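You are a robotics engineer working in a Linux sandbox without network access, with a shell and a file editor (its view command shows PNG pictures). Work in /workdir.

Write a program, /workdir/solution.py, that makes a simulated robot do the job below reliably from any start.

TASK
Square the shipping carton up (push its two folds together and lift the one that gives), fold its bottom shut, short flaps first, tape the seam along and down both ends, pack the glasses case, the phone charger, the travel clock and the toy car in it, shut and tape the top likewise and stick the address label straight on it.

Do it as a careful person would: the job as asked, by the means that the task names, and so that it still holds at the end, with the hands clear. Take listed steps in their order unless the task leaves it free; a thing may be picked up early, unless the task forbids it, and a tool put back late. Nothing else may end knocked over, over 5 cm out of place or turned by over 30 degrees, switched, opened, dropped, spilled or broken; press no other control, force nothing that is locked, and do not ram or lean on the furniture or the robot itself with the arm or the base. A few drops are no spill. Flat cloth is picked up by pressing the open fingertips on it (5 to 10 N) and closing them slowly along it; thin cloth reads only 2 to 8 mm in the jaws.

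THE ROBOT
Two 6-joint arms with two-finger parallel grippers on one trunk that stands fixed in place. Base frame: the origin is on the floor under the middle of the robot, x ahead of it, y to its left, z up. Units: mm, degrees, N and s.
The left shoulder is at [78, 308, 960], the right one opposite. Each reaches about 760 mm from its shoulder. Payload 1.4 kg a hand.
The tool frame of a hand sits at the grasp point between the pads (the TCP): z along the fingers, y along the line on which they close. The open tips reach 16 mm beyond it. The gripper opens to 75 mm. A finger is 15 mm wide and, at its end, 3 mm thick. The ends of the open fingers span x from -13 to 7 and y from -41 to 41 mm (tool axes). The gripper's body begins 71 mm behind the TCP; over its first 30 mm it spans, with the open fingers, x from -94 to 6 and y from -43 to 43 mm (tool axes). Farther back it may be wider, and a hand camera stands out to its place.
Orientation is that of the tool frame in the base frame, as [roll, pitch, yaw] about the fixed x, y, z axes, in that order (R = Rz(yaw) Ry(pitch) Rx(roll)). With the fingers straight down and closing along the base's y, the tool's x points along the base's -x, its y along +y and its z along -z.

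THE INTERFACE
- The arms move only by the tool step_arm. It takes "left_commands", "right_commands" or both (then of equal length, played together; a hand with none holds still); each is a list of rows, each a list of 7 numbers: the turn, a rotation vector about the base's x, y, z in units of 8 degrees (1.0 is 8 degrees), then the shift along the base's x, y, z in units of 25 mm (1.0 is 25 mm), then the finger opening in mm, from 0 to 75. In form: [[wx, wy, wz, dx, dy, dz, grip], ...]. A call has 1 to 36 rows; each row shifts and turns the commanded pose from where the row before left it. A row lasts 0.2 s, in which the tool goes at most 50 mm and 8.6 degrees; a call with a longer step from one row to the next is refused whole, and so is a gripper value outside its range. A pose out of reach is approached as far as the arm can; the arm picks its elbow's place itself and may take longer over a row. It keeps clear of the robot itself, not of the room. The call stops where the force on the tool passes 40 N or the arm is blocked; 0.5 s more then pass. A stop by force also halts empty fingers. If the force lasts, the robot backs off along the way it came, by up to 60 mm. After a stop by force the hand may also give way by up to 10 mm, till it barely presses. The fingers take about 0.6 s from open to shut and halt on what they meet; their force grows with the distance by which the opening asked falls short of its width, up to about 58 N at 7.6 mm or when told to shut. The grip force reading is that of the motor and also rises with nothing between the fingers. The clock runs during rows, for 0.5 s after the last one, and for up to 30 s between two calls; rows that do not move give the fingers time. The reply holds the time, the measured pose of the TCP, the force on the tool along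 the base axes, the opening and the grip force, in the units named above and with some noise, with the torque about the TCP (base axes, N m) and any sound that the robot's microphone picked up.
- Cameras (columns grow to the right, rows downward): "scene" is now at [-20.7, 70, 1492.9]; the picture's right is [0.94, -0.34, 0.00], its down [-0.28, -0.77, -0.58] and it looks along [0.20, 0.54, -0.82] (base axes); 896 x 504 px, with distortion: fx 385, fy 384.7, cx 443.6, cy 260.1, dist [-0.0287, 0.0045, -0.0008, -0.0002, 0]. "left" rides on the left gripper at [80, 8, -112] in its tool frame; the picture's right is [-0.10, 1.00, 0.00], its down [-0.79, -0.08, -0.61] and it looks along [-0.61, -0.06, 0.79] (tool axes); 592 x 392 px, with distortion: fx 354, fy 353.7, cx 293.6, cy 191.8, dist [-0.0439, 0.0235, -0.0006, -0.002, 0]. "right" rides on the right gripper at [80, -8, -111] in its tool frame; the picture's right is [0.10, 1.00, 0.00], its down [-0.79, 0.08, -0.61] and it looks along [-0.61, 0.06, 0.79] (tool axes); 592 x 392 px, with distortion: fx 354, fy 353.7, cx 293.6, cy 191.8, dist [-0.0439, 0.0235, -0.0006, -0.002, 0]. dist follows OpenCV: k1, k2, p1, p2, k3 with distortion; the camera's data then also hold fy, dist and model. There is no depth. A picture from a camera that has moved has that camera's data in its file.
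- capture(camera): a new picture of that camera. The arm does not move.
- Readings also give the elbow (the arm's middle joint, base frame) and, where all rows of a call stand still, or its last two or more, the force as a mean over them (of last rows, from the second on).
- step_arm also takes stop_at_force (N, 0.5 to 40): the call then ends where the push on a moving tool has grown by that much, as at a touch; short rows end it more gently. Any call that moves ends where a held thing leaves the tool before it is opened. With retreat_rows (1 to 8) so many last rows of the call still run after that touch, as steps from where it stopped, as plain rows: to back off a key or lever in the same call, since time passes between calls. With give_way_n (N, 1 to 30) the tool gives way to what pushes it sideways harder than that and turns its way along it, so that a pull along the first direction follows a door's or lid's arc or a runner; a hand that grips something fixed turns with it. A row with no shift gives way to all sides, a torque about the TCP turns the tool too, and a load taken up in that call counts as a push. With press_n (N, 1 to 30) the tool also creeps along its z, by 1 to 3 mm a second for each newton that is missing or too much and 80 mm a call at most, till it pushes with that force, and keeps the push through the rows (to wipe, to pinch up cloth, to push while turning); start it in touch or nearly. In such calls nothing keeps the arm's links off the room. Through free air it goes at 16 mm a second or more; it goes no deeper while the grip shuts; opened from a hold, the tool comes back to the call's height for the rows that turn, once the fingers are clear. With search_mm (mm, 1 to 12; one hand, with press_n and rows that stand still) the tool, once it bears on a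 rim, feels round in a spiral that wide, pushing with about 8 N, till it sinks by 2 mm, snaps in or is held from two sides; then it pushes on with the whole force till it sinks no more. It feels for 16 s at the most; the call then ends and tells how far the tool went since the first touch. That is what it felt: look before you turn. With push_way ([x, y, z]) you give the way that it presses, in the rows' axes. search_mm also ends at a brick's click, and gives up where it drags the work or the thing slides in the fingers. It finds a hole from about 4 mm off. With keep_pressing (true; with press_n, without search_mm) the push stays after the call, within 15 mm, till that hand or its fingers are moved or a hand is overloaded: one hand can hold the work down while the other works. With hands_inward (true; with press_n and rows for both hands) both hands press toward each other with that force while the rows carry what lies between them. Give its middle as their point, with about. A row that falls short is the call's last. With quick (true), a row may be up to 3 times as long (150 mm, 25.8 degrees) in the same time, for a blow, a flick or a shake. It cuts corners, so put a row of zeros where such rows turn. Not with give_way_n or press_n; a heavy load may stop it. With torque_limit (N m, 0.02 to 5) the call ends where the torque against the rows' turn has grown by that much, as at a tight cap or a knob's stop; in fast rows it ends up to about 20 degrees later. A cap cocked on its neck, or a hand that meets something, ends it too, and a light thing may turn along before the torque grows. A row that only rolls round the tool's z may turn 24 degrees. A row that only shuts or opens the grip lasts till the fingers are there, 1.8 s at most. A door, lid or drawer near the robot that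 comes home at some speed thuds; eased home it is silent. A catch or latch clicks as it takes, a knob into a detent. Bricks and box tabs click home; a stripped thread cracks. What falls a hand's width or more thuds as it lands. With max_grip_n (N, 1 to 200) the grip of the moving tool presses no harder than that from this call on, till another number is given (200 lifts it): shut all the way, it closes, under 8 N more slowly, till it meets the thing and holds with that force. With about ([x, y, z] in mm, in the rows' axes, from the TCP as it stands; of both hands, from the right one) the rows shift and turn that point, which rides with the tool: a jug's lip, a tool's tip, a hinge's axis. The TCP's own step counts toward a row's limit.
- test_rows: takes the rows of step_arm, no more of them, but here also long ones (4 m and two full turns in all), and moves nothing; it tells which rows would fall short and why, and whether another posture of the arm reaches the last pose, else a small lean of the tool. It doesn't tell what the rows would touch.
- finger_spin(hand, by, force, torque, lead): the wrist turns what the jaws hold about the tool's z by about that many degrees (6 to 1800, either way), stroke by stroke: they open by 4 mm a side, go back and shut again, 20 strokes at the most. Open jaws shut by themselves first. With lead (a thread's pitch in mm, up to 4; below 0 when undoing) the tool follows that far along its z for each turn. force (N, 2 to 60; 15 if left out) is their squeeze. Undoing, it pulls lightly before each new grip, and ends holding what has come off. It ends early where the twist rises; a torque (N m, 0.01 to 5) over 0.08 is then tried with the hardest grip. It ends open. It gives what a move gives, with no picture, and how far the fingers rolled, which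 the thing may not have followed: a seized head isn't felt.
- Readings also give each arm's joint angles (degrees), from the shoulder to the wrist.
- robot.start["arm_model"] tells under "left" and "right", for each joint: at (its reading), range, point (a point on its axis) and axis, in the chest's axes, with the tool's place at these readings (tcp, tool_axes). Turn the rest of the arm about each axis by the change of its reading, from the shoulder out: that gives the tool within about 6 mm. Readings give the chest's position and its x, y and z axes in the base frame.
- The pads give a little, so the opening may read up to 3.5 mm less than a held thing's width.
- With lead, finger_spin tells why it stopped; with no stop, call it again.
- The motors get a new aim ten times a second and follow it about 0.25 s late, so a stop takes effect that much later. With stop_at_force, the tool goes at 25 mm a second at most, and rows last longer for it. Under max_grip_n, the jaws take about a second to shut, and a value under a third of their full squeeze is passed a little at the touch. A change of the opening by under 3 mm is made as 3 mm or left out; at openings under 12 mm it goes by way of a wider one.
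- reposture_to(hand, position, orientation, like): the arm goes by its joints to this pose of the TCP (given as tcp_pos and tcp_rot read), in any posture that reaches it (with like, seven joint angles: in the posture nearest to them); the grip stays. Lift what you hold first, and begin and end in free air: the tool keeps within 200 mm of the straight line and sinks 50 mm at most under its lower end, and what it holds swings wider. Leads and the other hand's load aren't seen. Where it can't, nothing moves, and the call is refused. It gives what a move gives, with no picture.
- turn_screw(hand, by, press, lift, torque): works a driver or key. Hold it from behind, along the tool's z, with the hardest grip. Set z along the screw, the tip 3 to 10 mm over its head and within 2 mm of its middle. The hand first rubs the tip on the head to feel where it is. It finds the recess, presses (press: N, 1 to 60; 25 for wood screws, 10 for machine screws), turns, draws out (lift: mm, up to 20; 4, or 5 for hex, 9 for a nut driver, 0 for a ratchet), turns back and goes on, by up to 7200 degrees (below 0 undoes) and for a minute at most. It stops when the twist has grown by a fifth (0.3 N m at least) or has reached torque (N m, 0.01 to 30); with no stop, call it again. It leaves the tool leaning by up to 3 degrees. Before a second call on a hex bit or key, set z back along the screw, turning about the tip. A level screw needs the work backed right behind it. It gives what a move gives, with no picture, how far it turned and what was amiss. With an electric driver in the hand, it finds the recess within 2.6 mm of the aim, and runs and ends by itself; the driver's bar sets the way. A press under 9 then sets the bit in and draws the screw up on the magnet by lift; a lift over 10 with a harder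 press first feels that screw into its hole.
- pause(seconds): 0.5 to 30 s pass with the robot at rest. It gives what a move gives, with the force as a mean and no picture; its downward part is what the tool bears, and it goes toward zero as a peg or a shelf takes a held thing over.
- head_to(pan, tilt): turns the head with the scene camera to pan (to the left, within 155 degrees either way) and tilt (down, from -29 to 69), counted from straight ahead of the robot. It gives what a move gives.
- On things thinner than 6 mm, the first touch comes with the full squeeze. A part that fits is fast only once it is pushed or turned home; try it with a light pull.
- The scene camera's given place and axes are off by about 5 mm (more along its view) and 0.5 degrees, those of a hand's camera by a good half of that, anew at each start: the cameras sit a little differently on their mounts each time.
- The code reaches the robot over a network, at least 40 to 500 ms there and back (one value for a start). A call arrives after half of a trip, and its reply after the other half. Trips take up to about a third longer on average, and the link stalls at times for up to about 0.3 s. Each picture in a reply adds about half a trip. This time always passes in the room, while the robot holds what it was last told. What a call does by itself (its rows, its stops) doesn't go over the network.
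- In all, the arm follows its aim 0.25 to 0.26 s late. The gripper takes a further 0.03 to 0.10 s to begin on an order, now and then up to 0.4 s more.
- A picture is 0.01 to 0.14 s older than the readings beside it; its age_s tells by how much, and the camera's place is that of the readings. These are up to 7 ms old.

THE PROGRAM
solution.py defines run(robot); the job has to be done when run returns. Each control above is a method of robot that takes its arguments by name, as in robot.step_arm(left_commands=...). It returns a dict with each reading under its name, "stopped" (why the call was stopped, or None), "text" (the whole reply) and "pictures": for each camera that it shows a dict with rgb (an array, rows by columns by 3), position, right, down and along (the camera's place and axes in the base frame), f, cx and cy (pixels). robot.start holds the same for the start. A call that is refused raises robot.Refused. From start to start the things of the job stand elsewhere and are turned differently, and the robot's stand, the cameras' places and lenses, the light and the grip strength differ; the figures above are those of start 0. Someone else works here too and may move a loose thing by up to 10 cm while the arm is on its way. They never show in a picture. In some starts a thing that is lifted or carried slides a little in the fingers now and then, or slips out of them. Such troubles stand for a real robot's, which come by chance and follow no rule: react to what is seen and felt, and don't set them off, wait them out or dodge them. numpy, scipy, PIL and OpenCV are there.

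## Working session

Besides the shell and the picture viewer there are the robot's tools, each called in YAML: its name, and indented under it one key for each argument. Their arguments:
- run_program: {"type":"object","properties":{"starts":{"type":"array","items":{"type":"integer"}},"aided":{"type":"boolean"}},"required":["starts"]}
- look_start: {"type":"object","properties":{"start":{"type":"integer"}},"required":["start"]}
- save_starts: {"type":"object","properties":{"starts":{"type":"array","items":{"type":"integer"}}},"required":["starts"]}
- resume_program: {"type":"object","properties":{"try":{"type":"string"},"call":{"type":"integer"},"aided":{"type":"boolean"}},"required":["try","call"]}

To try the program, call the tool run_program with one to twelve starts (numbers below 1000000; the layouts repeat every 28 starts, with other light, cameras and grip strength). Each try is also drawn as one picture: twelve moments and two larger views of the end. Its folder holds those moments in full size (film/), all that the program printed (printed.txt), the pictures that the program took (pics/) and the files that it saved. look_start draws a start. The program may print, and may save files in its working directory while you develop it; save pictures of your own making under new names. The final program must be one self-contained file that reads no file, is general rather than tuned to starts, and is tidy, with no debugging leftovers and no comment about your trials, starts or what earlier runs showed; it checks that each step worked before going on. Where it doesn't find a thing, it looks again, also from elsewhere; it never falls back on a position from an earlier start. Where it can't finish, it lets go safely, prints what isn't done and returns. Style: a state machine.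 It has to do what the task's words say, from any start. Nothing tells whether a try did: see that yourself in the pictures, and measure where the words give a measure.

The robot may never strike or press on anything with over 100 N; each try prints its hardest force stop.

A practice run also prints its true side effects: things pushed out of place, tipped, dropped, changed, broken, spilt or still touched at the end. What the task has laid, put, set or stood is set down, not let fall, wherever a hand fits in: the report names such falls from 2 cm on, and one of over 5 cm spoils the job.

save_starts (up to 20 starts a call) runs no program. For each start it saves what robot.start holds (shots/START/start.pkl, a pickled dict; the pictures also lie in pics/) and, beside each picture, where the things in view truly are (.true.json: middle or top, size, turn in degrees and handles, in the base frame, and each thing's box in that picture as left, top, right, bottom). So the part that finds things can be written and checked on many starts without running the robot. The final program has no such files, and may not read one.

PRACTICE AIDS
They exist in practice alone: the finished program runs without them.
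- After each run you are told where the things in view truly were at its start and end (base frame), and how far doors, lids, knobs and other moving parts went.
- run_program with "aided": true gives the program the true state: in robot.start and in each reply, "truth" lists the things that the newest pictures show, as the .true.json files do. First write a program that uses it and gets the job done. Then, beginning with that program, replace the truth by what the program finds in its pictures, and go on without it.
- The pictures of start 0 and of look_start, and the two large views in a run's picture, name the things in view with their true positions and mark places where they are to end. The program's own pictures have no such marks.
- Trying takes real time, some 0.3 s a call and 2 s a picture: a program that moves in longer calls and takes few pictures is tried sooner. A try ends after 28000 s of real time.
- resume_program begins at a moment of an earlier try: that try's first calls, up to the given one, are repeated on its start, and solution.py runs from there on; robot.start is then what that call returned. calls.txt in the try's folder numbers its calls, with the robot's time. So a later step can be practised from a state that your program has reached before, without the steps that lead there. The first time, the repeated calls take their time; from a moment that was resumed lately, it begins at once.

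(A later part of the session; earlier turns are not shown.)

```bash
cd /workdir && cat src/c_plan.py src/e_things.py
```

```text
# ---------------------------------------------------------------- planning

AMPLE, ENOUGH, SCANT = 25.0, 12.0, 6.0           # room: more is no better, it is not worth making more, it barely does
# How much nearer than the forearm each ball may come to the work: the fingertips touch it.
LEEWAY = np.r_[np.repeat((99, 99, 22, 17, 15, 14, 14, 14), 2), [12] * (len(HAND_BALLS) + 2), [0] * 7]
GUARDED = [25, 26, 27, 30, 31, 32]               # the balls of wrist and camera


class Ways:
    """The paths that a hand may take: a function of some numbers, and the lowest, best and highest of each."""

    def __init__(self, path, *ranges, load=None, fuss=16, room=AMPLE):
        self.path, self.load, self.fuss, self.room = path, load, fuss, np.clip(room, -AMPLE, AMPLE)
        self.low, self.best, self.high = np.array(ranges, float).T

    def draw(self, rng, about, spread):
        reach, count = (self.high - self.low) * spread, min(6 ** len(about), 300)
        low, high = np.maximum(self.low, about - reach), np.minimum(self.high, about + reach)
        return np.vstack([about, rng.uniform(low, high, (count, len(about)))])

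    def oddness(self, numbers):
        return self.fuss * (((numbers - self.best) / (self.high - self.low + 1e-9)) ** 2).sum(axis=1)


@dataclass
class Choice:
    """One of a hand's ways, and the room that it leaves to joint limits, obstacles and the other arm."""
    ways: Ways
    numbers: np.ndarray
    room: float = -1e3
    merit: float = -1e3
    balls: np.ndarray = None

    @property
    def aims(self):
        return self.ways.path(*self.numbers)


def choose(arm, ways, numbers, obstacles, other):
    """The best of some ways, given the other arm's balls at each aim of its path."""
    aims, load = ways.path(*numbers.T[..., None]), ways.load or arm.load
    q = np.stack([np.broadcast_to(arm.joints(aim), (len(numbers), 6)) for aim in aims], axis=1)
    room = np.minimum((q - Q_LOW) * (3, 3, 0.9, 3, 3, 3), (Q_HIGH - q) * 3).min(axis=(1, 2), initial=ways.room)
    if room.max() < -AMPLE:
        return Choice(ways, numbers[room.argmax()], room.max(), room.max())
    kept = np.argsort(-np.minimum(room + AMPLE * (np.arange(len(room)) == 0), 12), kind='stable')[:50]
    wrenches = [np.broadcast_to(aim.wrench + load.wrench(aim.R), (len(numbers), 6)) for aim in aims]
    numbers, q, room = numbers[kept], q[kept], room[kept]
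    balls = np.stack([arm.balls(q[:, k], aim.grip, load) for k, aim in enumerate(aims)], axis=1)
    # The robot keeps itself clear of where it is told to be, which under a push is not where it is.
    told = arm.nominal.balls(q + arm.give(q, np.stack(wrenches, axis=1)[kept]), 0)[..., GUARDED, :]
    gaps = [(aim.near + TABLE).gaps(balls[:, k, :len(LEEWAY)]) + LEEWAY for k, aim in enumerate(aims)]
    gaps += [obstacles.gaps(balls) + 5 * (balls[..., 3] < 18), TRUNK.gaps(told)]
    balls = np.concatenate([balls, told], axis=-2)
    if other is not None:
        gaps.append(gaps_between(balls, other) - 8)
    room = np.min([room, *(gap.reshape(len(room), -1).min(axis=1) for gap in gaps)], axis=0)
    merit = room - ways.oddness(numbers)
    best = merit.argmax()
    return Choice(ways, numbers[best], room[best], merit[best], balls[best])


def plan(body, obstacles, ways, rounds=10):
    """A choice for each hand that has ways; the hands choose in turn, ever nearer to their last choice.

    Of a list of such ways the best is taken.
    """
    if isinstance(ways, list):
        return max((plan(body, obstacles, one, rounds) for one in ways), key=partial(least, measure='merit'))
    rng = np.random.default_rng(0)
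    chosen = {hand: Choice(ways[hand], ways[hand].best) for hand in ways}
    for spread, hand in itertools.product((1, 0.5, 0.2, 1, 0.5, 0.3, 0.2, 0.15, 0.1, 0.06)[:rounds], ways):
        idle = body.arms[OTHER[hand]]
        other = chosen[idle.hand].balls if idle.hand in ways else idle.balls(idle.q)
        numbers = ways[hand].draw(rng, chosen[hand].numbers, spread)
        chosen[hand] = choose(body.arms[hand], ways[hand], numbers, obstacles, other)
        if chosen[hand].balls is None:
            return {hand: chosen[hand]}
    return chosen


def least(chosen, measure='room'):
    return min(getattr(choice, measure) for choice in chosen.values())
# ---------------------------------------------------------------- the things

LENGTH, WIDTH, BOARD, FLAP, SLOT = 220.0, 150.0, 3.7, 76.0, 6.0
LONG_HINGE, SHORT_HINGE = 50.7, 46.8             # from the middle of the walls
LEAFLET_LEAN = 33.0

SHAPES = {
    'table': Blocks(upright((0, 0, -1), (1200, 820, 2))),
    'leaflet': Blocks((rot(X, -LEAFLET_LEAN) @ Z * 148.5, rot(X, -LEAFLET_LEAN), (210, 1, 148.5))),
    'tray': Blocks(upright((0, 0, 13), (240, 200, 2))),
    'feeder': Blocks(upright((0, 10, 37), (120, 100, 74))),
    'label': Blocks(upright((0, 0, 74.5), (76, 114, 1))),
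    'gun': Blocks(upright((-90, -17, 29), (125, 20, 30)),
                  *(upright((35, 8, 29), (108, 21.5, 50), yaw) for yaw in np.arange(0, 180, 22.5))),
    'case': rounded((0, 0, 22), vec(145, 54, 36), 9),
    'charger': Blocks(upright((0, 0, 31), (30, 42, 2))),
    'clock': rounded((0, 0, 32), vec(56, 28, 56), 5),
    'car': Blocks(upright((0, 0, 20), (30, 76, 16)), upright((0, 0, 34), (28, 34, 14))),
}
# What is in the arms' way, where that is more; nothing is known of the room on either side of the table.
BULK = {
    'table': Blocks(upright((-700, -200, 0), (200, 1600, 2000)), upright((700, -200, 0), (200, 1600, 2000))),
    'tray': Blocks(upright((0, 0, 7), (240, 200, 14))),
    'gun': SHAPES['gun'] + Blocks(upright((115, -30, 29), (82, 70, 58)), upright((35, -5, 29), (130, 90, 58))),
    'charger': Blocks(upright((0, 0, 18), (30, 42, 28))),
}
CUES = {'carton': brownness, 'table': colour, 'leaflet': whiteness, 'tray': colour, 'feeder': darkness,
        'label': whiteness, 'gun': brownness, 'case': leather, 'charger': whiteness, 'clock': tealness, 'car': redness}


@dataclass
class Thing:
    """A rigid thing on the table."""
    name: str
    centre: np.ndarray
    yaw: float = 0.0

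    @cached_property
    def R(self):
        return rot(Z, self.yaw)

    @property
    def blocks(self):
        return SHAPES[self.name].placed(self.centre, self.R)

    @property
    def bulk(self):
        return BULK[self.name].placed(self.centre, self.R) if self.name in BULK else self.blocks

    @property
    def place(self):
        return vec(*self.centre[:2], self.yaw)

    def at(self, place):
        return replace(self, centre=on_table(place), yaw=place[2])

    def point(self, *local):
        return self.centre + self.R @ local

    def moved(self, shift, turn=0.0):
        return replace(self, centre=self.centre + shift, yaw=self.yaw + turn)


@dataclass
class Flap:
    """The hinge of a flap: its middle, the ways along it, into the carton and up the open flap, and its length."""
    hinge: np.ndarray
    along: np.ndarray
    inward: np.ndarray
    up: np.ndarray
    length: float

    def radial(self, angle):
        return self.up * cos(angle) + self.inward * sin(angle)

    def normal(self, angle):
        """The way that the flap's outer face looks."""
        return self.radial(angle - 90)

    def point(self, angle, radius, off=0.0, along=0.0):
        return self.hinge + self.radial(angle) * radius + self.normal(angle) * off + self.along * along

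    def block(self, angle):
        return (self.point(angle, FLAP / 2), np.transpose([self.along, self.normal(angle), self.radial(angle)]),
                (self.length / 2, BOARD / 2, FLAP / 2))


@dataclass
class Carton(Thing):
    """The carton. Its centre is the spot of the table under its middle, and its x runs along its length.

    Its walls make the angle corner with each other. Its sides count from the end at +x to the left;
    upper and lower hold their flaps' angles. A lying carton's upper flaps point to its -y.
    """
    lying: bool = True
    corner: float = 2.0
    upper: tuple = (0, 0, 0, 0)
    lower: tuple = (0, 0, 0, 0)

    @cached_property
    def frame(self):
        """The middle of the walls, and axes with z toward the upper flaps."""
        if self.lying:
            return self.centre + Z * (BOARD + WIDTH / 2 * sin(self.corner)), self.R @ rot(X, 90)
        return self.centre + Z * (LONG_HINGE + (BOARD / 2 if any(self.lower) else FLAP)), self.R

    def flap(self, side, end=1):
        middle, R = self.frame
        length, width = R[:, 0] * LENGTH, R @ heading(self.corner) * WIDTH
        out, along = ((length, width), (width, -length), (-length, -width), (-width, length))[side]
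        inward, up = cross(R[:, 2], unit(along)), R[:, 2] * end
        hinge = middle + out / 2 - inward * BOARD / 2 + up * (LONG_HINGE if side % 2 else SHORT_HINGE)
        return Flap(hinge, unit(along), inward, up, norm(along) - SLOT)

    @cached_property
    def blocks(self):
        blocks = []
        for side in range(4):
            upper, lower = self.flap(side), self.flap(side, -1)
            blocks += [upper.block(self.upper[side]), lower.block(self.lower[side]),
                       ((upper.hinge + lower.hinge) / 2, np.transpose([upper.along, upper.inward, upper.up]),
                        ((upper.length + SLOT) / 2, BOARD / 2, norm(upper.hinge - lower.hinge) / 2))]
        return Blocks(*blocks)

    @property
    def slack(self):
        """Whether the walls are up, but free to swing out of square."""
        return self.corner > 10 and not any(self.lower) and max(self.upper) < 60

    def with_flap(self, side, angle):
        return replace(self, upper=(*self.upper[:side], angle, *self.upper[side + 1:]))

    def opened(self, corner):
        """The lying carton with its walls swung up, and its lowest wall where it was."""
        return replace(self, corner=corner).moved(self.R[:, 0] * WIDTH / 2 * (cos(corner) - cos(self.corner)))

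    def end_for_end(self):
        """The same standing carton, with its sides counted from the other end."""
        upper, lower = (angles[2:] + angles[:2] for angles in (self.upper, self.lower))
        return replace(self, yaw=self.yaw + (180 if self.yaw < -50 else -180), upper=upper, lower=lower)

    def tipped(self):
        """The carton after a quarter turn that takes its top to its +y."""
        if self.lying:
            return replace(self, lying=False)
        upper, lower = (tuple(angles[side] for side in (0, 3, 2, 1)) for angles in (self.lower, self.upper))
        return replace(self, lying=True, upper=upper, lower=lower, corner=180 - self.corner)

    def on_way(self, goal, share, lift):
        """The carton in the hands, part of the way to a goal; to one a quarter turn on, it rolls over an edge."""
        middle = self.frame[0] + (goal.frame[0] - self.frame[0]) * share
        turn = rot(Z, (goal.yaw - self.yaw) * share)
        held = replace(self, corner=self.corner + (goal.corner - self.corner) * share)
        if goal.lying != self.lying:
            first, last = self.frame[0] - self.centre, goal.frame[0] - goal.centre
            edge, last_edge = self.centre + self.R[:, 1] * last[2], goal.centre - goal.R[:, 1] * first[2]
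            turn = turn @ rot(self.R[:, 0], -90 * share)
            middle = edge + (last_edge - edge) * min(1, 2 * share) + turn @ (self.frame[0] - edge)
        held.frame = (middle + Z * lift, turn @ self.frame[1])
        return held


def on_table(point):
    return vec(point[0], point[1], TABLE_TOP)


def inside_edge(table, points):
    """How far some points all stay inside the table's front edge."""
    return SHAPES['table'].half[0, 1] + dot(points - table.centre, table.R[:, 1]).min()


def refine(view, thing, cue, reaches=(5, 3, 2), covers=Blocks()):
    """A thing's exact place, from a near guess, and the share of its outline that shows there."""
    def placed(changes):
        return thing.moved(vec(*changes[:2], 0), changes[2])

    spacing = max(3.0, thing.blocks.half.max() / 30)
    changes, shares = fit_edges(lambda changes: [(view, placed(changes).blocks)], [cue], vec(15, 15, 8),
                                reaches, spacing, covers)
    return placed(changes), shares[0]


def search(view, thing, cue, seeds, radius, yaws, stride=5.0):
    """The best match of a thing near any of the seeds, with its score."""
    score, found = max((scan(view, cue, replace(thing, centre=on_table(seed)), radius, yaws, stride)
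                        for seed in seeds), key=lambda match: match[0])
    return score, refine(view, found, cue, (stride + 1, 3, 2))[0]


def match_carton(view, guess, radius, turn):
    """The carton's place and shape near a guess, and the share of its outline that shows there."""
    cue = cardboard(view)
    sprung = [10 < angle < 89.5 for angle in guess.upper]

    def fitted(carton, flaps, reaches):
        def changed(by):
            shaped = replace(carton, corner=carton.corner + by[3], upper=tuple(carton.upper + by[4:8]))
            return shaped.moved(vec(*by[:2], 0), by[2])

        def model(by):
            bent = changed(by)
            frame, bent = bent.frame, replace(bent, lower=tuple(carton.lower + by[8:]))
            bent.frame = frame
            return [(view, bent.blocks)]

        on_flaps = not carton.lying and not any(carton.lower)
        spread = vec(15, 15, 8, 10 * carton.slack, *flaps * vec(*sprung), *[flaps * on_flaps] * 4) + 0.001
        changes, shares = fit_edges(model, [cue], spread, reaches)
        return changed(changes), shares[0]

    corners = [corner for corner in range(18, 125, 14) if abs(corner - guess.corner) < 2.5 * turn]
    yaws = guess.yaw + np.arange(-turn, turn + 1, 6)
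    matches = sorted((scan(view, cue, replace(guess, corner=corner), radius, yaws, 9)
                      for corner in (corners if guess.slack else [guess.corner])), key=lambda match: -match[0])
    carton = max((fitted(match, 0, (8, 5, 3)) for _, match in matches[:3]), key=lambda fit: fit[1])[0]
    for side in (3, 1, 0, 2):
        if sprung[side]:
            carton = max((carton.with_flap(side, angle) for angle in range(-6, 90, 4)),
                         key=lambda other: evidence(view, cue, other.blocks) - abs(other.upper[side] - guess.upper[side]) / 8)
    return fitted(carton, 3, (4, 3, 2))


def survey(view):
    """All things on the table as one view shows them, each with the score of its match."""
    found = {}

    def find(thing, seeds, radius, yaws, stride):
        found[thing.name] = search(view, thing, CUES[thing.name](view), seeds, radius, yaws, stride)
        return found[thing.name][1]

    carton = find(Carton('carton', NONE), blobs(view, brownness(view), 750, 300), 48, range(0, 180, 4), 8)
    find(Thing('gun', NONE), blobs(view, redness(view), 790, 110, 3), 56, range(0, 360, 8), 8)
    clock = find(Thing('clock', NONE), blobs(view, tealness(view), 780, 50, 3), 15, range(0, 180, 8), 3)
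    case = find(Thing('case', NONE), [clock.centre], 160, range(0, 180, 6), 5)
    find(Thing('car', NONE), [clock.centre], 160, range(0, 180, 8), 4)
    tray = find(Thing('tray', NONE), [(clock.centre + case.centre) / 2], 45, range(0, 180, 2), 3)
    find(Thing('charger', NONE), [tray.centre], 110, range(0, 180, 10), 4)
    print_closed = cv2.morphologyEx(whiteness(view), cv2.MORPH_CLOSE, np.ones((5, 5)))
    label = find(Thing('label', NONE), blobs(view, print_closed, 815, 80, 12), 20, range(0, 180, 5), 4)
    find(Thing('feeder', NONE), [label.centre], 36, [label.yaw, label.yaw - 180], 4)
    leaflet = find(Thing('leaflet', NONE), [carton.centre + X * 200], 320, range(-150, -30, 3), 8)
    find(Thing('table', NONE), [leaflet.centre], 120, leaflet.yaw + np.arange(-15, 15), 6)
    found['carton'] = found['carton'][0], min((carton, carton.moved(NONE, -180)), key=lambda c: slot_light(view, c))
    return found


def slot_light(view, carton):
    """How light a view is where a flat carton has its two dark slots."""
    slots = [carton.flap(1, end).point(0, radius, BOARD / 2, LENGTH / 2 + aside)
             for end in (1, -1) for radius in range(10, 70, 5) for aside in range(-6, 7)]
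    return sample(whiteness(view), view.project(np.array(slots))).reshape(-1, 13).min(axis=1).mean()


def tape_shows(view, points, across):
    """At which points the card has the tape's deeper colour, against the card on either side."""
    patches = points[:, None] + across * vec(-44, -38, 38, 44, -12, -6, 6, 12)[:, None]
    tints = sample(brownness(view), view.project(patches))[..., 0]
    return np.median(tints[:, 4:], axis=1) - np.median(tints[:, :4], axis=1) > 0.4


def handle_end(view):
    """How far the gun's handle stands up in the jaws, in degrees, by where the hand's camera shows its corner."""
    crimson = cv2.GaussianBlur(view.light @ vec(1, -2, 1), (0, 0), 3) > 0.5
    _, parts, sizes, _ = cv2.connectedComponentsWithStats(crimson.astype(np.uint8))
    if sizes[1:, cv2.CC_STAT_AREA].max(initial=0) < 4000:
        raise Setback('the tape gun is not in the hand')
    rows, columns = np.nonzero(parts == 1 + sizes[1:, cv2.CC_STAT_AREA].argmax())
    return rows[np.argsort(2 * columns - rows)[:200]].mean() / (0.059 * view.K[1, 1])


def prong_lines(view, charger):
    """How clearly fine lines show where a charger has its prongs."""
    patch = np.array([[charger.point(x, y, 18) for x in range(-10, 11)] for y in range(26, 36, 2)])
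    return abs(np.diff(sample(view.light, view.project(patch))[..., 1].mean(axis=0), 2)).mean()
```

```bash
cd /workdir && cat src/f_moves.py
```

```text
# ---------------------------------------------------------------- how the hands may do each step
# Each function here gives, for one or both hands, the ways among which the planner chooses.

CAMERA_AT = vec(80, 0, -112)                     # in the tool's axes
CLEAR_SIGHT = unit(vec(-0.38, 0, 0.92))          # where a hand camera looks past the fingers
GENTLE = 20.0                                    # the grip on the goods
PIN = Z * -13                                    # the push that holds the flat carton down
SQUEEZE = 11.0                                   # with which the hands carry the carton between them
# The stages of a way along which the carton is taken: the share of the way, and the lift.
STAGES = (0, 0), (0, 10), (0.25, 10), (0.5, 10), (0.75, 10), (1, 10), (1, 0)
# The leading fingertip's way in creasing a short flap: inside the hinge, below it, and the jaws' opening.
DEEP_CREASE = (42, 25, 60), (32, 42, 40), (27, 44, 30), (20, 44, 22), (14, 44, 15), (27, 44, 34)
SHALLOW_CREASE = (44, 18, 66), (42, 28, 58), (40, 33, 52)
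# The push that a long flap takes at each angle.
LONG_FOLD = (0, 2), (12, 5.5), (23, 7), (34, 7), (46, 7), (60, 7), (75, 7), (90, 8)


def dragging(carton, goal):
    """Both hands press on the flat carton and slide it."""
    clear = 30 + WIDTH * sin(carton.corner)

    def path(side, apart, across, lean, toward, roll):
        R = axes(leaning(heading(toward), lean), heading(toward + roll))
        spot = X * -side * apart + Y * across + Z * 11
        begin, end = (at.centre + times(at.R, spot) for at in (carton, goal))
        pull = 3 * (end - begin) / (norm(end - begin)[..., None] + 10)
        return [Aim(point, rot(Z, at.yaw - carton.yaw) @ R, TIP, push, 0)
                for at, point, push in ((carton, begin + Z * clear, NONE), (carton, begin, Z * -6), (goal, end, pull - Z * 6),
                                        (goal, end, Z * -2), (goal, end + Z * clear, NONE))]

    return {hand: Ways(partial(path, SIDE[hand]), (80, 120, 150), (-35, 0, 35), (0, 0, 40), (-70, 0, 70),
                       (90, 180, 270)) for hand in HANDS}


def pin(carton, depth, aside, lean=28.0, twist=0.0):
    """Shut fingertips on the strip of the flat carton's lower layer that shows in front of the short flap."""
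    u, v, _ = carton.R.T
    z = leaning(v, lean) + u * sin(aside)
    return Aim(carton.flap(3).point(0, FLAP - depth, -BOARD / 2, 15), rot(z, twist) @ axes(z, -u), TIP, grip=0)


def on_fold(carton, corner, force, lean, aside, last_lean, last_aside, twist):
    """An open hand's lower fingertip behind the right fold, when the walls have opened so far."""
    u, v, _ = carton.R.T
    foot = carton.point((LENGTH - WIDTH * cos(carton.corner)) / 2, -28, 2)
    out = (WIDTH - 3) * cos(corner) + max(0, corner - 60) * 0.25
    up = WIDTH * sin(corner) - min(corner / 4, 13)
    share = np.clip((corner - 40) / 95, 0, 1)
    z = leaning(-u, lean + (last_lean - lean) * share) + v * sin(aside + (last_aside - aside) * share)
    return Aim(foot + u * out + Z * up, rot(z, twist * share) @ axes(z, -v), TIP - Y * 38,
               force * (Z * cos(corner) / 4 - u), 75)


def squaring(carton, table, obstacles):
    """The left hand holds the lower layer down, the right pushes its fold toward the other and lifts it."""
    opened = {corner: carton.opened(corner).blocks for corner in (22, 50, 90, 122)}

    def left(aside, lean, twist):
        deep = pin(carton, lean / 4, aside, lean, twist).by(push=PIN)
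        return [pin(carton, -16, aside), pin(carton, 5, aside).by(near=opened[22], push=PIN),
                pin(carton, 0, aside, lean, twist), *(deep.by(near=opened[corner]) for corner in (50, 90, 122)), deep]

    def right(*stance):
        fold = {corner: on_fold(carton, corner, 3, *stance) for corner in (0, *opened, 150)}
        return [fold[0].by(carton.R[:, 0] * 16), fold[22], fold[0],
                *(fold[corner].by(near=opened[corner]) for corner in (50, 90, 122)), fold[150]]

    spots = np.array([left(0, 0, 0)[0].point, right(0, 0, 0, 0, 0)[0].point])
    room = min(inside_edge(table, spots) + 3, obstacles.gaps(opened[122].balls()).min() + 6)
    return {'left': Ways(left, (-10, 0, 35), (32, 46, 55), (-25, 0, 25), room=room),
            'right': Ways(right, (18, 25, 40), (-10, 0, 35), (20, 35, 75), (-25, 0, 45), (-40, 0, 40), fuss=8)}


def carrying(carton, goal, left, from_above):
    """The jaws stand astride two edges, and the outer pads hold the stiff carton by two opposite walls.

    In a quarter turn the hands go along for the first half; then the carton pivots between the pads.
    """
    pivot = 45 * (goal.lying != carton.lying)

    def path(side, inward, pitch, face):
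        depth = np.clip(75 * sin(inward) * cos(abs(pitch) + pivot / 2) - 14, 20, 42)

        def hold(share, lift, off=0.0):
            held, slope = carton.on_way(goal, share, lift), pitch + pivot * min(0.5, 1.5 - 2 * share)
            wall, away = held.flap(side), -Z if carton.lying else -held.flap(left).along
            away, down, half = (-wall.up, -away, LONG_HINGE) if from_above else (away, -wall.up, wall.length / 2 + SLOT)
            ahead = away * cos(slope) + down * sin(slope)
            R = axes(ahead * cos(inward) + wall.inward * sin(inward), cross(ahead, wall.inward) * np.sign(face))
            middle = (wall.hinge + held.flap(side, -1).hinge) / 2
            return Aim(middle - wall.inward * (BOARD / 2 + off) + away * (depth - half), R, TIP + Y * 37.5 * np.sign(face),
                       wall.inward * (0 if off else SQUEEZE), 75, held.blocks)

        return [hold(0, 0, 30), hold(0, 0, 3), *(hold(*stage) for stage in STAGES), hold(1, -4), hold(1, 0, 3), hold(1, 0, 25)]

    return {hand: Ways(partial(path, side), (28 + pivot / 3, 45 + pivot / 5, 65), (pivot * 0.7 - 45, 0, 45 - pivot * 0.7), (-1, 0.01, 1))
            for hand, side in zip(HANDS, (left, (left + 2) % 4))}


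def means_of_moving(carton, goal):
    """The holds by which the carton can be taken to a goal."""
    if carton.corner < 25:
        return [dragging(carton, goal)]
    if goal.lying and not carton.slack:
        return [carrying(carton, goal, 2, False)]
    if carton.lying:
        return [pinching(carton, goal, **{hand: 1}) for hand in HANDS]
    lefts = [side for side in range(4) if carton.flap(side).inward[1] + goal.flap(side).inward[1] < -0.6]
    pinches = [pinching(carton, goal, left=left, right=(left + 2) % 4)
               for left in lefts if max(carton.upper[left % 2::2]) < 15]
    return pinches + [carrying(carton, goal, left, above) for left in lefts for above in (False, True) if not carton.slack]


def tipping(carton):
    return means_of_moving(carton, carton.tipped())


def pinching(carton, goal, **sides):
    """Each hand pinches the open flap on a side; so they take the carton to its goal."""
    def path(side, along, slant, face, first_bend, last_bend):
        def hold(share, lift, grip=0, back=0.0):
            held = carton.on_way(goal, share, lift)
            flap, bend = held.flap(side), carton.upper[side] + first_bend + (last_bend - first_bend) * share
            R = axes(flap.along * sin(slant) - flap.radial(bend) * cos(slant), flap.along * np.sign(face))
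            return Aim(flap.point(bend, 58 + back, 0, along), R, grip=grip, near=held.blocks if grip else Blocks())

        return [hold(0, 0, 56, 45), hold(0, 0, 56), hold(0, 0), *(hold(*stage) for stage in STAGES),
                hold(1, 0, 40), hold(1, 0, 40, 42)]

    spread, bend = (45, 14) if carton.lying else (85, 5) if 1 in sides.values() else (30, 5)
    return {hand: Ways(partial(path, side), (-spread, 0, spread), (-55, 0, 55), (-1, 0.01, 1), *[(-bend, 0, bend)] * 2)
            for hand, side in sides.items()}


def with_flaps(carton, **angles):
    """The carton with its upper flaps at these angles: short and long, or far and near for one long flap."""
    names = (('short',), ('far', 'long'), ('short',), ('near', 'long'))
    return replace(carton, upper=tuple(next((angles[name] for name in own if name in angles), old)
                                       for own, old in zip(names, carton.upper)))


def leading_tip(flap, into, across, face, near, point, push=NONE, grip=75):
    """An aim for the inner fingertip of a hand that leans into the carton over a flap's hinge, and closes across it."""
    closing = flap.radial(90 - into)
    z = times(rot(closing, across), flap.radial(180 - into))
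    return Aim(point, axes(z, cross(closing * np.sign(face), z)), TIP + Y * np.sign(face) * grip / 2, push, grip, near)


def folding_short(carton):
    """An open hand's leading finger folds a short flap in; astride the wall, the jaws then crease it beyond flat."""
    near = with_flaps(carton, short=170).blocks

    def path(side, *stance):
        flap = carton.flap(side)
        tip = partial(leading_tip, flap, *stance, near)
        crease = SHALLOW_CREASE if side == 0 and any(carton.lower) else DEEP_CREASE
        return [tip(flap.point(0, 61, 28)),
                *(tip(flap.point(angle, 61 - angle / 9, 4), flap.normal(angle) * -min(2 + angle / 6, 5))
                  for angle in range(0, 91, 15)),
                *(tip(flap.point(90, inside, -below), Z * -4, grip) for inside, below, grip in crease),
                tip(flap.point(90, 42, -25), grip=64), tip(flap.point(90, 45, 30)), tip(flap.point(90, -30, 45))]

    return {hand: Ways(partial(path, side), (0, 12, 22), (-50, 0, 50), (-1, 0.01, 1))
            for hand, side in zip(HANDS, (2, 0))}


def folding_long(carton):
    """Each hand in turn folds a long flap, while the other backs the opposite wall.

    Where the short flap at its end has sprung up, the right hand stands astride the wall and holds that down too.
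    """
    sprung = carton.upper[0] < 80
    along = 50.0 * sprung
    shut = with_flaps(carton, short=95, long=90).blocks

    def stages(side, into, across, roll):
        flap = carton.flap(side)
        R = axes(leaning(flap.inward, into) + flap.along * np.tan(np.radians(across)), heading(roll))

        def tip(angle, radius, off, force=0.0):
            return Aim(flap.point(angle, radius, off) + carton.R[:, 0] * along, R, TIP, flap.normal(angle) * -force, 0,
                       shut + Blocks(flap.block(angle)))

        fold = [tip(0, 65, 24), *(tip(angle, 65 - angle / 20, 5, force) for angle, force in LONG_FOLD), tip(60, 60, 8), tip(30, 55, 15)]
        back = [tip(0, -12, 24), *(tip(0, -12, 5, force * cos(angle)) for angle, force in LONG_FOLD)]
        return fold, back + back[:1] * 2

    def left(*stance):
        fold, back = stages(1, *stance)
        return fold[:1] + fold + back[:1] + back

    def right(into, across, roll, aside, face):
        fold, back = stages(3, into, across, roll)
        if not sprung:
            return back[:1] + back + fold[:1] + fold
        flap = carton.flap(3)
        tip = partial(leading_tip, flap, 6, aside, face, shut + Blocks(flap.block(0)), grip=36)
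        above, on = tip(flap.point(90, 20, 92, along + 5)), tip(flap.point(90, 24, 0, along + 5))
        stand = [on.by(flap.inward * 9 + Z * -3, push=aim.push - Z * 3) for aim in back[1:-2]]
        return [above, on, *stand, on, above, above.by(flap.inward * -50), *fold]

    stance = (10, 28, 50), (-45, 0, 45), (0, 180, 360)
    return {'left': Ways(left, *stance), 'right': Ways(right, *stance, (-30, 0, 30), (-1, 0.01, 1))}


# The tape gun in the left hand, whose fingers slant along the handle toward the roller.
GUN_HOLD, GUN_AXES = vec(-55, -17, 29), axes(leaning(X, 42), -X)
GUN_BALLS = np.array([(*vec(35, 8, 29) + 30 * heading(angle), 30) for angle in range(0, 360, 60)]
                     + [(x, y, z, 13) for x, y in ((143, -52), (125, -30), (105, -5)) for z in (13, 45)]
                     + [(x, -17, 29, 17) for x in range(-140, -20, 25)]
                     + [(x, -34 - x / 10, 3, 5) for x in range(-30, 120, 36)], float)
GUN = Load(5.4, (vec(25, -2, 29) - GUN_HOLD) @ GUN_AXES, carried(GUN_BALLS, -GUN_HOLD @ GUN_AXES, GUN_AXES.T))
ROLLER = (vec(143, -52, 29) - GUN_HOLD) @ GUN_AXES
# The roller's way: along the seam and above it, the handle's lean ahead, and the push ahead and down.
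# On the end wall the gun is tilted back till its blade cuts.
STROKE = ((-88, 10, 56, 1.5, 8), (-100, 14, 56, 0, 0), (-132, 12, 56, 0, 0), (-132, -26, 56, 0, 0),
          (-122, -26, 56, -6, 0), (-122, -56, 56, -6, 1), (-124, -58, 45, -7, 0), (-128, -58, 32, -7, 0),
          (-145, -54, 38, 0, 0), (-145, 20, 42, 0, 0))


def on_seam(carton, along, up):
    return carton.frame[0] + carton.R[:, 0] * along + Z * (LONG_HINGE + BOARD / 2 + up)


def fetching(gun):
    """The left hand comes down on the handle of the lying gun."""
    def path(ahead, rise):
        grasp = Aim(gun.point(*GUN_HOLD), gun.R @ GUN_AXES, grip=60)
        return [grasp.by(gun.R[:, 0] * ahead + Z * rise), grasp]

    return {'left': Ways(path, (-20, 0, 60), (45, 60, 70))}


def rolling(carton, along, up, lean, forward, down):
    """The gun with its roller at a place by the seam, on its way toward the robot."""
    ahead, across = -carton.R[:, 0], -carton.R[:, 1]
    return Aim(on_seam(carton, along, up), axes(across, leaning(-ahead, lean)) @ GUN_AXES, ROLLER,
               ahead * forward - Z * down, 0)


def taping(carton, droop=0.0):
    """The right hand holds the near flap down; the roller shuts the far one and lays tape to the near end and down it."""
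    shut = with_flaps(carton, short=90, long=90)
    far, near = shut.flap(1), shut.flap(3)

    def gun(lean):
        landing = [rolling(shut, 15, up, lean, 0, down).by(far.point(max(angle, carton.upper[1]), FLAP) - far.point(90, FLAP))
                   for angle, up, down in ((45, 35, 0), (45, 15, 0), (60, 12, 4), (75, 12, 6), (90, 12, 11))]
        aims = landing[:1] * 4 + landing + [rolling(shut, *stage) for stage in STROKE + STROKE[-1:]]
        return [aim.by(R=aim.R @ rot(Y, -droop), at=rot(Y, droop) @ aim.at) for aim in aims]

    def holder(along, lean, toward, roll):
        R = axes(leaning(heading(carton.yaw + toward), lean), heading(roll))
        aims = [Aim(near.point(angle, 45, off, along), R, TIP, near.normal(angle) * -force, 0,
                    shut.blocks + Blocks(near.block(angle), far.block(45)))
                for angle, off, force in ((45, 25, 0), (48, 5, 1), (62, 5, 3), (76, 5, 6), (90, 3, 14), (90, 25, 0))]
        return aims[:-1] + aims[-2:-1] * (4 + len(STROKE)) + aims[-1:]

    return {'left': Ways(gun, (40, 48, 58), load=GUN),
            'right': Ways(holder, (0, 60, 92), (0, 10, 55), (30, 90, 200), (90, 200, 330))}


def peering(hand, point, carton):
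    """A hand's camera looks down on a point, as steeply as may be."""
    def path(tilt_x, tilt_y, roll, distance):
        R = axes(X * sin(tilt_x) + Y * sin(tilt_y) - Z, heading(roll)) @ axes(CLEAR_SIGHT, X).T
        return [Aim(point, R, CAMERA_AT + CLEAR_SIGHT * distance, grip=75, near=carton.blocks)]

    return {hand: Ways(path, (-30, 0, 30), (-30, 0, 30), (0, 180, 360), (200, 230, 330))}


@dataclass
class Stowage:
    """How a good is packed."""
    place: tuple                                 # in the carton
    turn: float                                  # against the carton
    width: float                                 # in the jaws
    leeway: float                                # how far off its middle they may hold it
    slope: float                                 # how steeply it may come down without toppling


GOODS = {'charger': Stowage((-39, 31), 90, 30, 9, 36), 'car': Stowage((60, 31), 90, 32, 5, 20),
         'case': Stowage((22, -29), 0, 54, 20, 10), 'clock': Stowage((2, 35), 90, 56, 0, 16)}


def stowed(carton, name):
    return Thing(name, carton.point(*GOODS[name].place, 2 * BOARD - 4), carton.yaw + GOODS[name].turn)


def packing(carton, good, others, packed):
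    """The right hand takes a good from among others and stands it in the carton.

    It leans to fit between the flaps, so the good may come down on one edge first.
    """
    stowage, goal = GOODS[good.name], stowed(carton, good.name)
    inside = sum((stowed(carton, name).bulk for name in packed), carton.blocks)
    along, across = heading(-stowage.turn), heading(90 - stowage.turn)
    outline = SHAPES[good.name].balls(10)[:, :3]
    half_length, height = (outline @ along).max(), max(29, outline[:, 2].max() - 14)

    def path(face, ends, lean, tilt, pitch, pick_tilt, off, higher):
        R = axes(leaning(along, lean - pitch), along * face)
        at = times(np.swapaxes(R, -1, -2), -along * off - Z * (height + higher))
        pick = Aim(good.centre + Z * 4, rot(Z, good.yaw + ends) @ R, at)
        pick = Aim(pick.tcp, rot(Z, good.yaw + ends) @ rot(along, pick_tilt) @ R, grip=stowage.width + 18, near=others)
        R = goal.R @ rot(across, -pitch) @ R
        rise = abs(sin(tilt)) * stowage.width / 2 + abs(sin(pitch)) * half_length
        place = Aim(goal.centre + Z * rise, rot(carton.R[:, 0], tilt) @ R, at, grip=stowage.width + 8, near=inside)
        return [pick.by(Z * 20 - pick.R[..., 2] * 35), pick, place, place.by(Z * 110),
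                place.by(Z * 184 - carton.R[:, 1] * max(0, y), R=rot(carton.R[:, 0], 12) @ R)]

    (x, y), slope = stowage.place, stowage.slope
    return [{'right': Ways(partial(path, face, ends), x / 2.2 + vec(-16, 0, 16), y / 3 + vec(-6, 0, 6), (-slope, 0, slope),
                           (-20, 0, 20), vec(-1, x / 60, 1) * stowage.leeway, (-2, 0, 2), fuss=20)}
            for face in (1, -1) for ends in (0, 180)[:1 + (good.name != 'charger')]]


def on_label(label, slant, pitch, face):
    """Fingertips that close from above and below on the label's free end."""
    ahead = heading(label.yaw + 90 + slant)
    R = axes(leaning(ahead, 90 - pitch), cross(ahead, Z) * np.sign(face))
    return Aim(label.point(0, -46, 75) + label.R[:, 0] * 27 * sin(slant), R, Z * 10, grip=30)


def label_on(carton, ends, aside):
    """The label in its place: along the seam, with its free end toward one end of the carton."""
    top = on_seam(carton, -42 * np.sign(ends), 0) + carton.R[:, 1] * aside
    return Thing('label', top - Z * 75, carton.yaw - 90 * np.sign(ends))


def dab(label, x, y, lean, toward, roll):
    """Shut fingertips that press on a spot of the label."""
    return Aim(label.point(x, y, 75), axes(leaning(heading(toward), lean), heading(roll)), TIP, Z * -8, 0)


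def labelling(carton, label):
    """The right hand draws the label off the feeder and brings it to the carton, where the left presses it on."""
    def ways(goal):
        def right(slant, pitch, face):
            hold = on_label(label, slant, pitch, face)
            laid = on_label(goal, slant, pitch + 4, face).by(Z * 7, grip=0, near=carton.blocks)
            return [hold.by(hold.R[..., 2] * vec(-35, -35, 0)), hold, hold.by(label.R[:, 1] * -15 + Z * 100, grip=0),
                    laid.by(Z * 60), laid, laid.by(laid.R[..., 2] * -45, grip=14)]

        def left(*stance):
            press = dab(goal, 0, 18, *stance).by(near=carton.blocks)
            return [press.by(Z * 55, push=NONE)] * 4 + [press] * 2

        return {'right': Ways(right, (-90, 0, 90), (2, 8, 20), (-1, 0.01, 1)),
                'left': Ways(left, (0, 8, 45), (-120, -45, 30), (60, 180, 300))}

    return [ways(label_on(carton, ends, -28 * np.sign(carton.R[0, 1]))) for ends in (1, -1)]


def smoothing(label):
    """A hand dabs the laid label all over."""
    def path(*stance):
        dabs = [dab(label, x * way, y, *stance)
                for y, way in ((46, 1), (23, -1), (0, 1), (-23, -1), (-46, 1)) for x in (-25, 0, 25)]
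        clear = [press.by(Z * 9, push=NONE) for press in dabs]
        return [clear[0].by(Z * 30), *itertools.chain(*zip(clear, dabs, dabs, clear)), clear[-1].by(Z * 30)]

    return [{hand: Ways(path, (0, 0, 20), (-120, 0, 120), (60, 180, 300))} for hand in HANDS]
```

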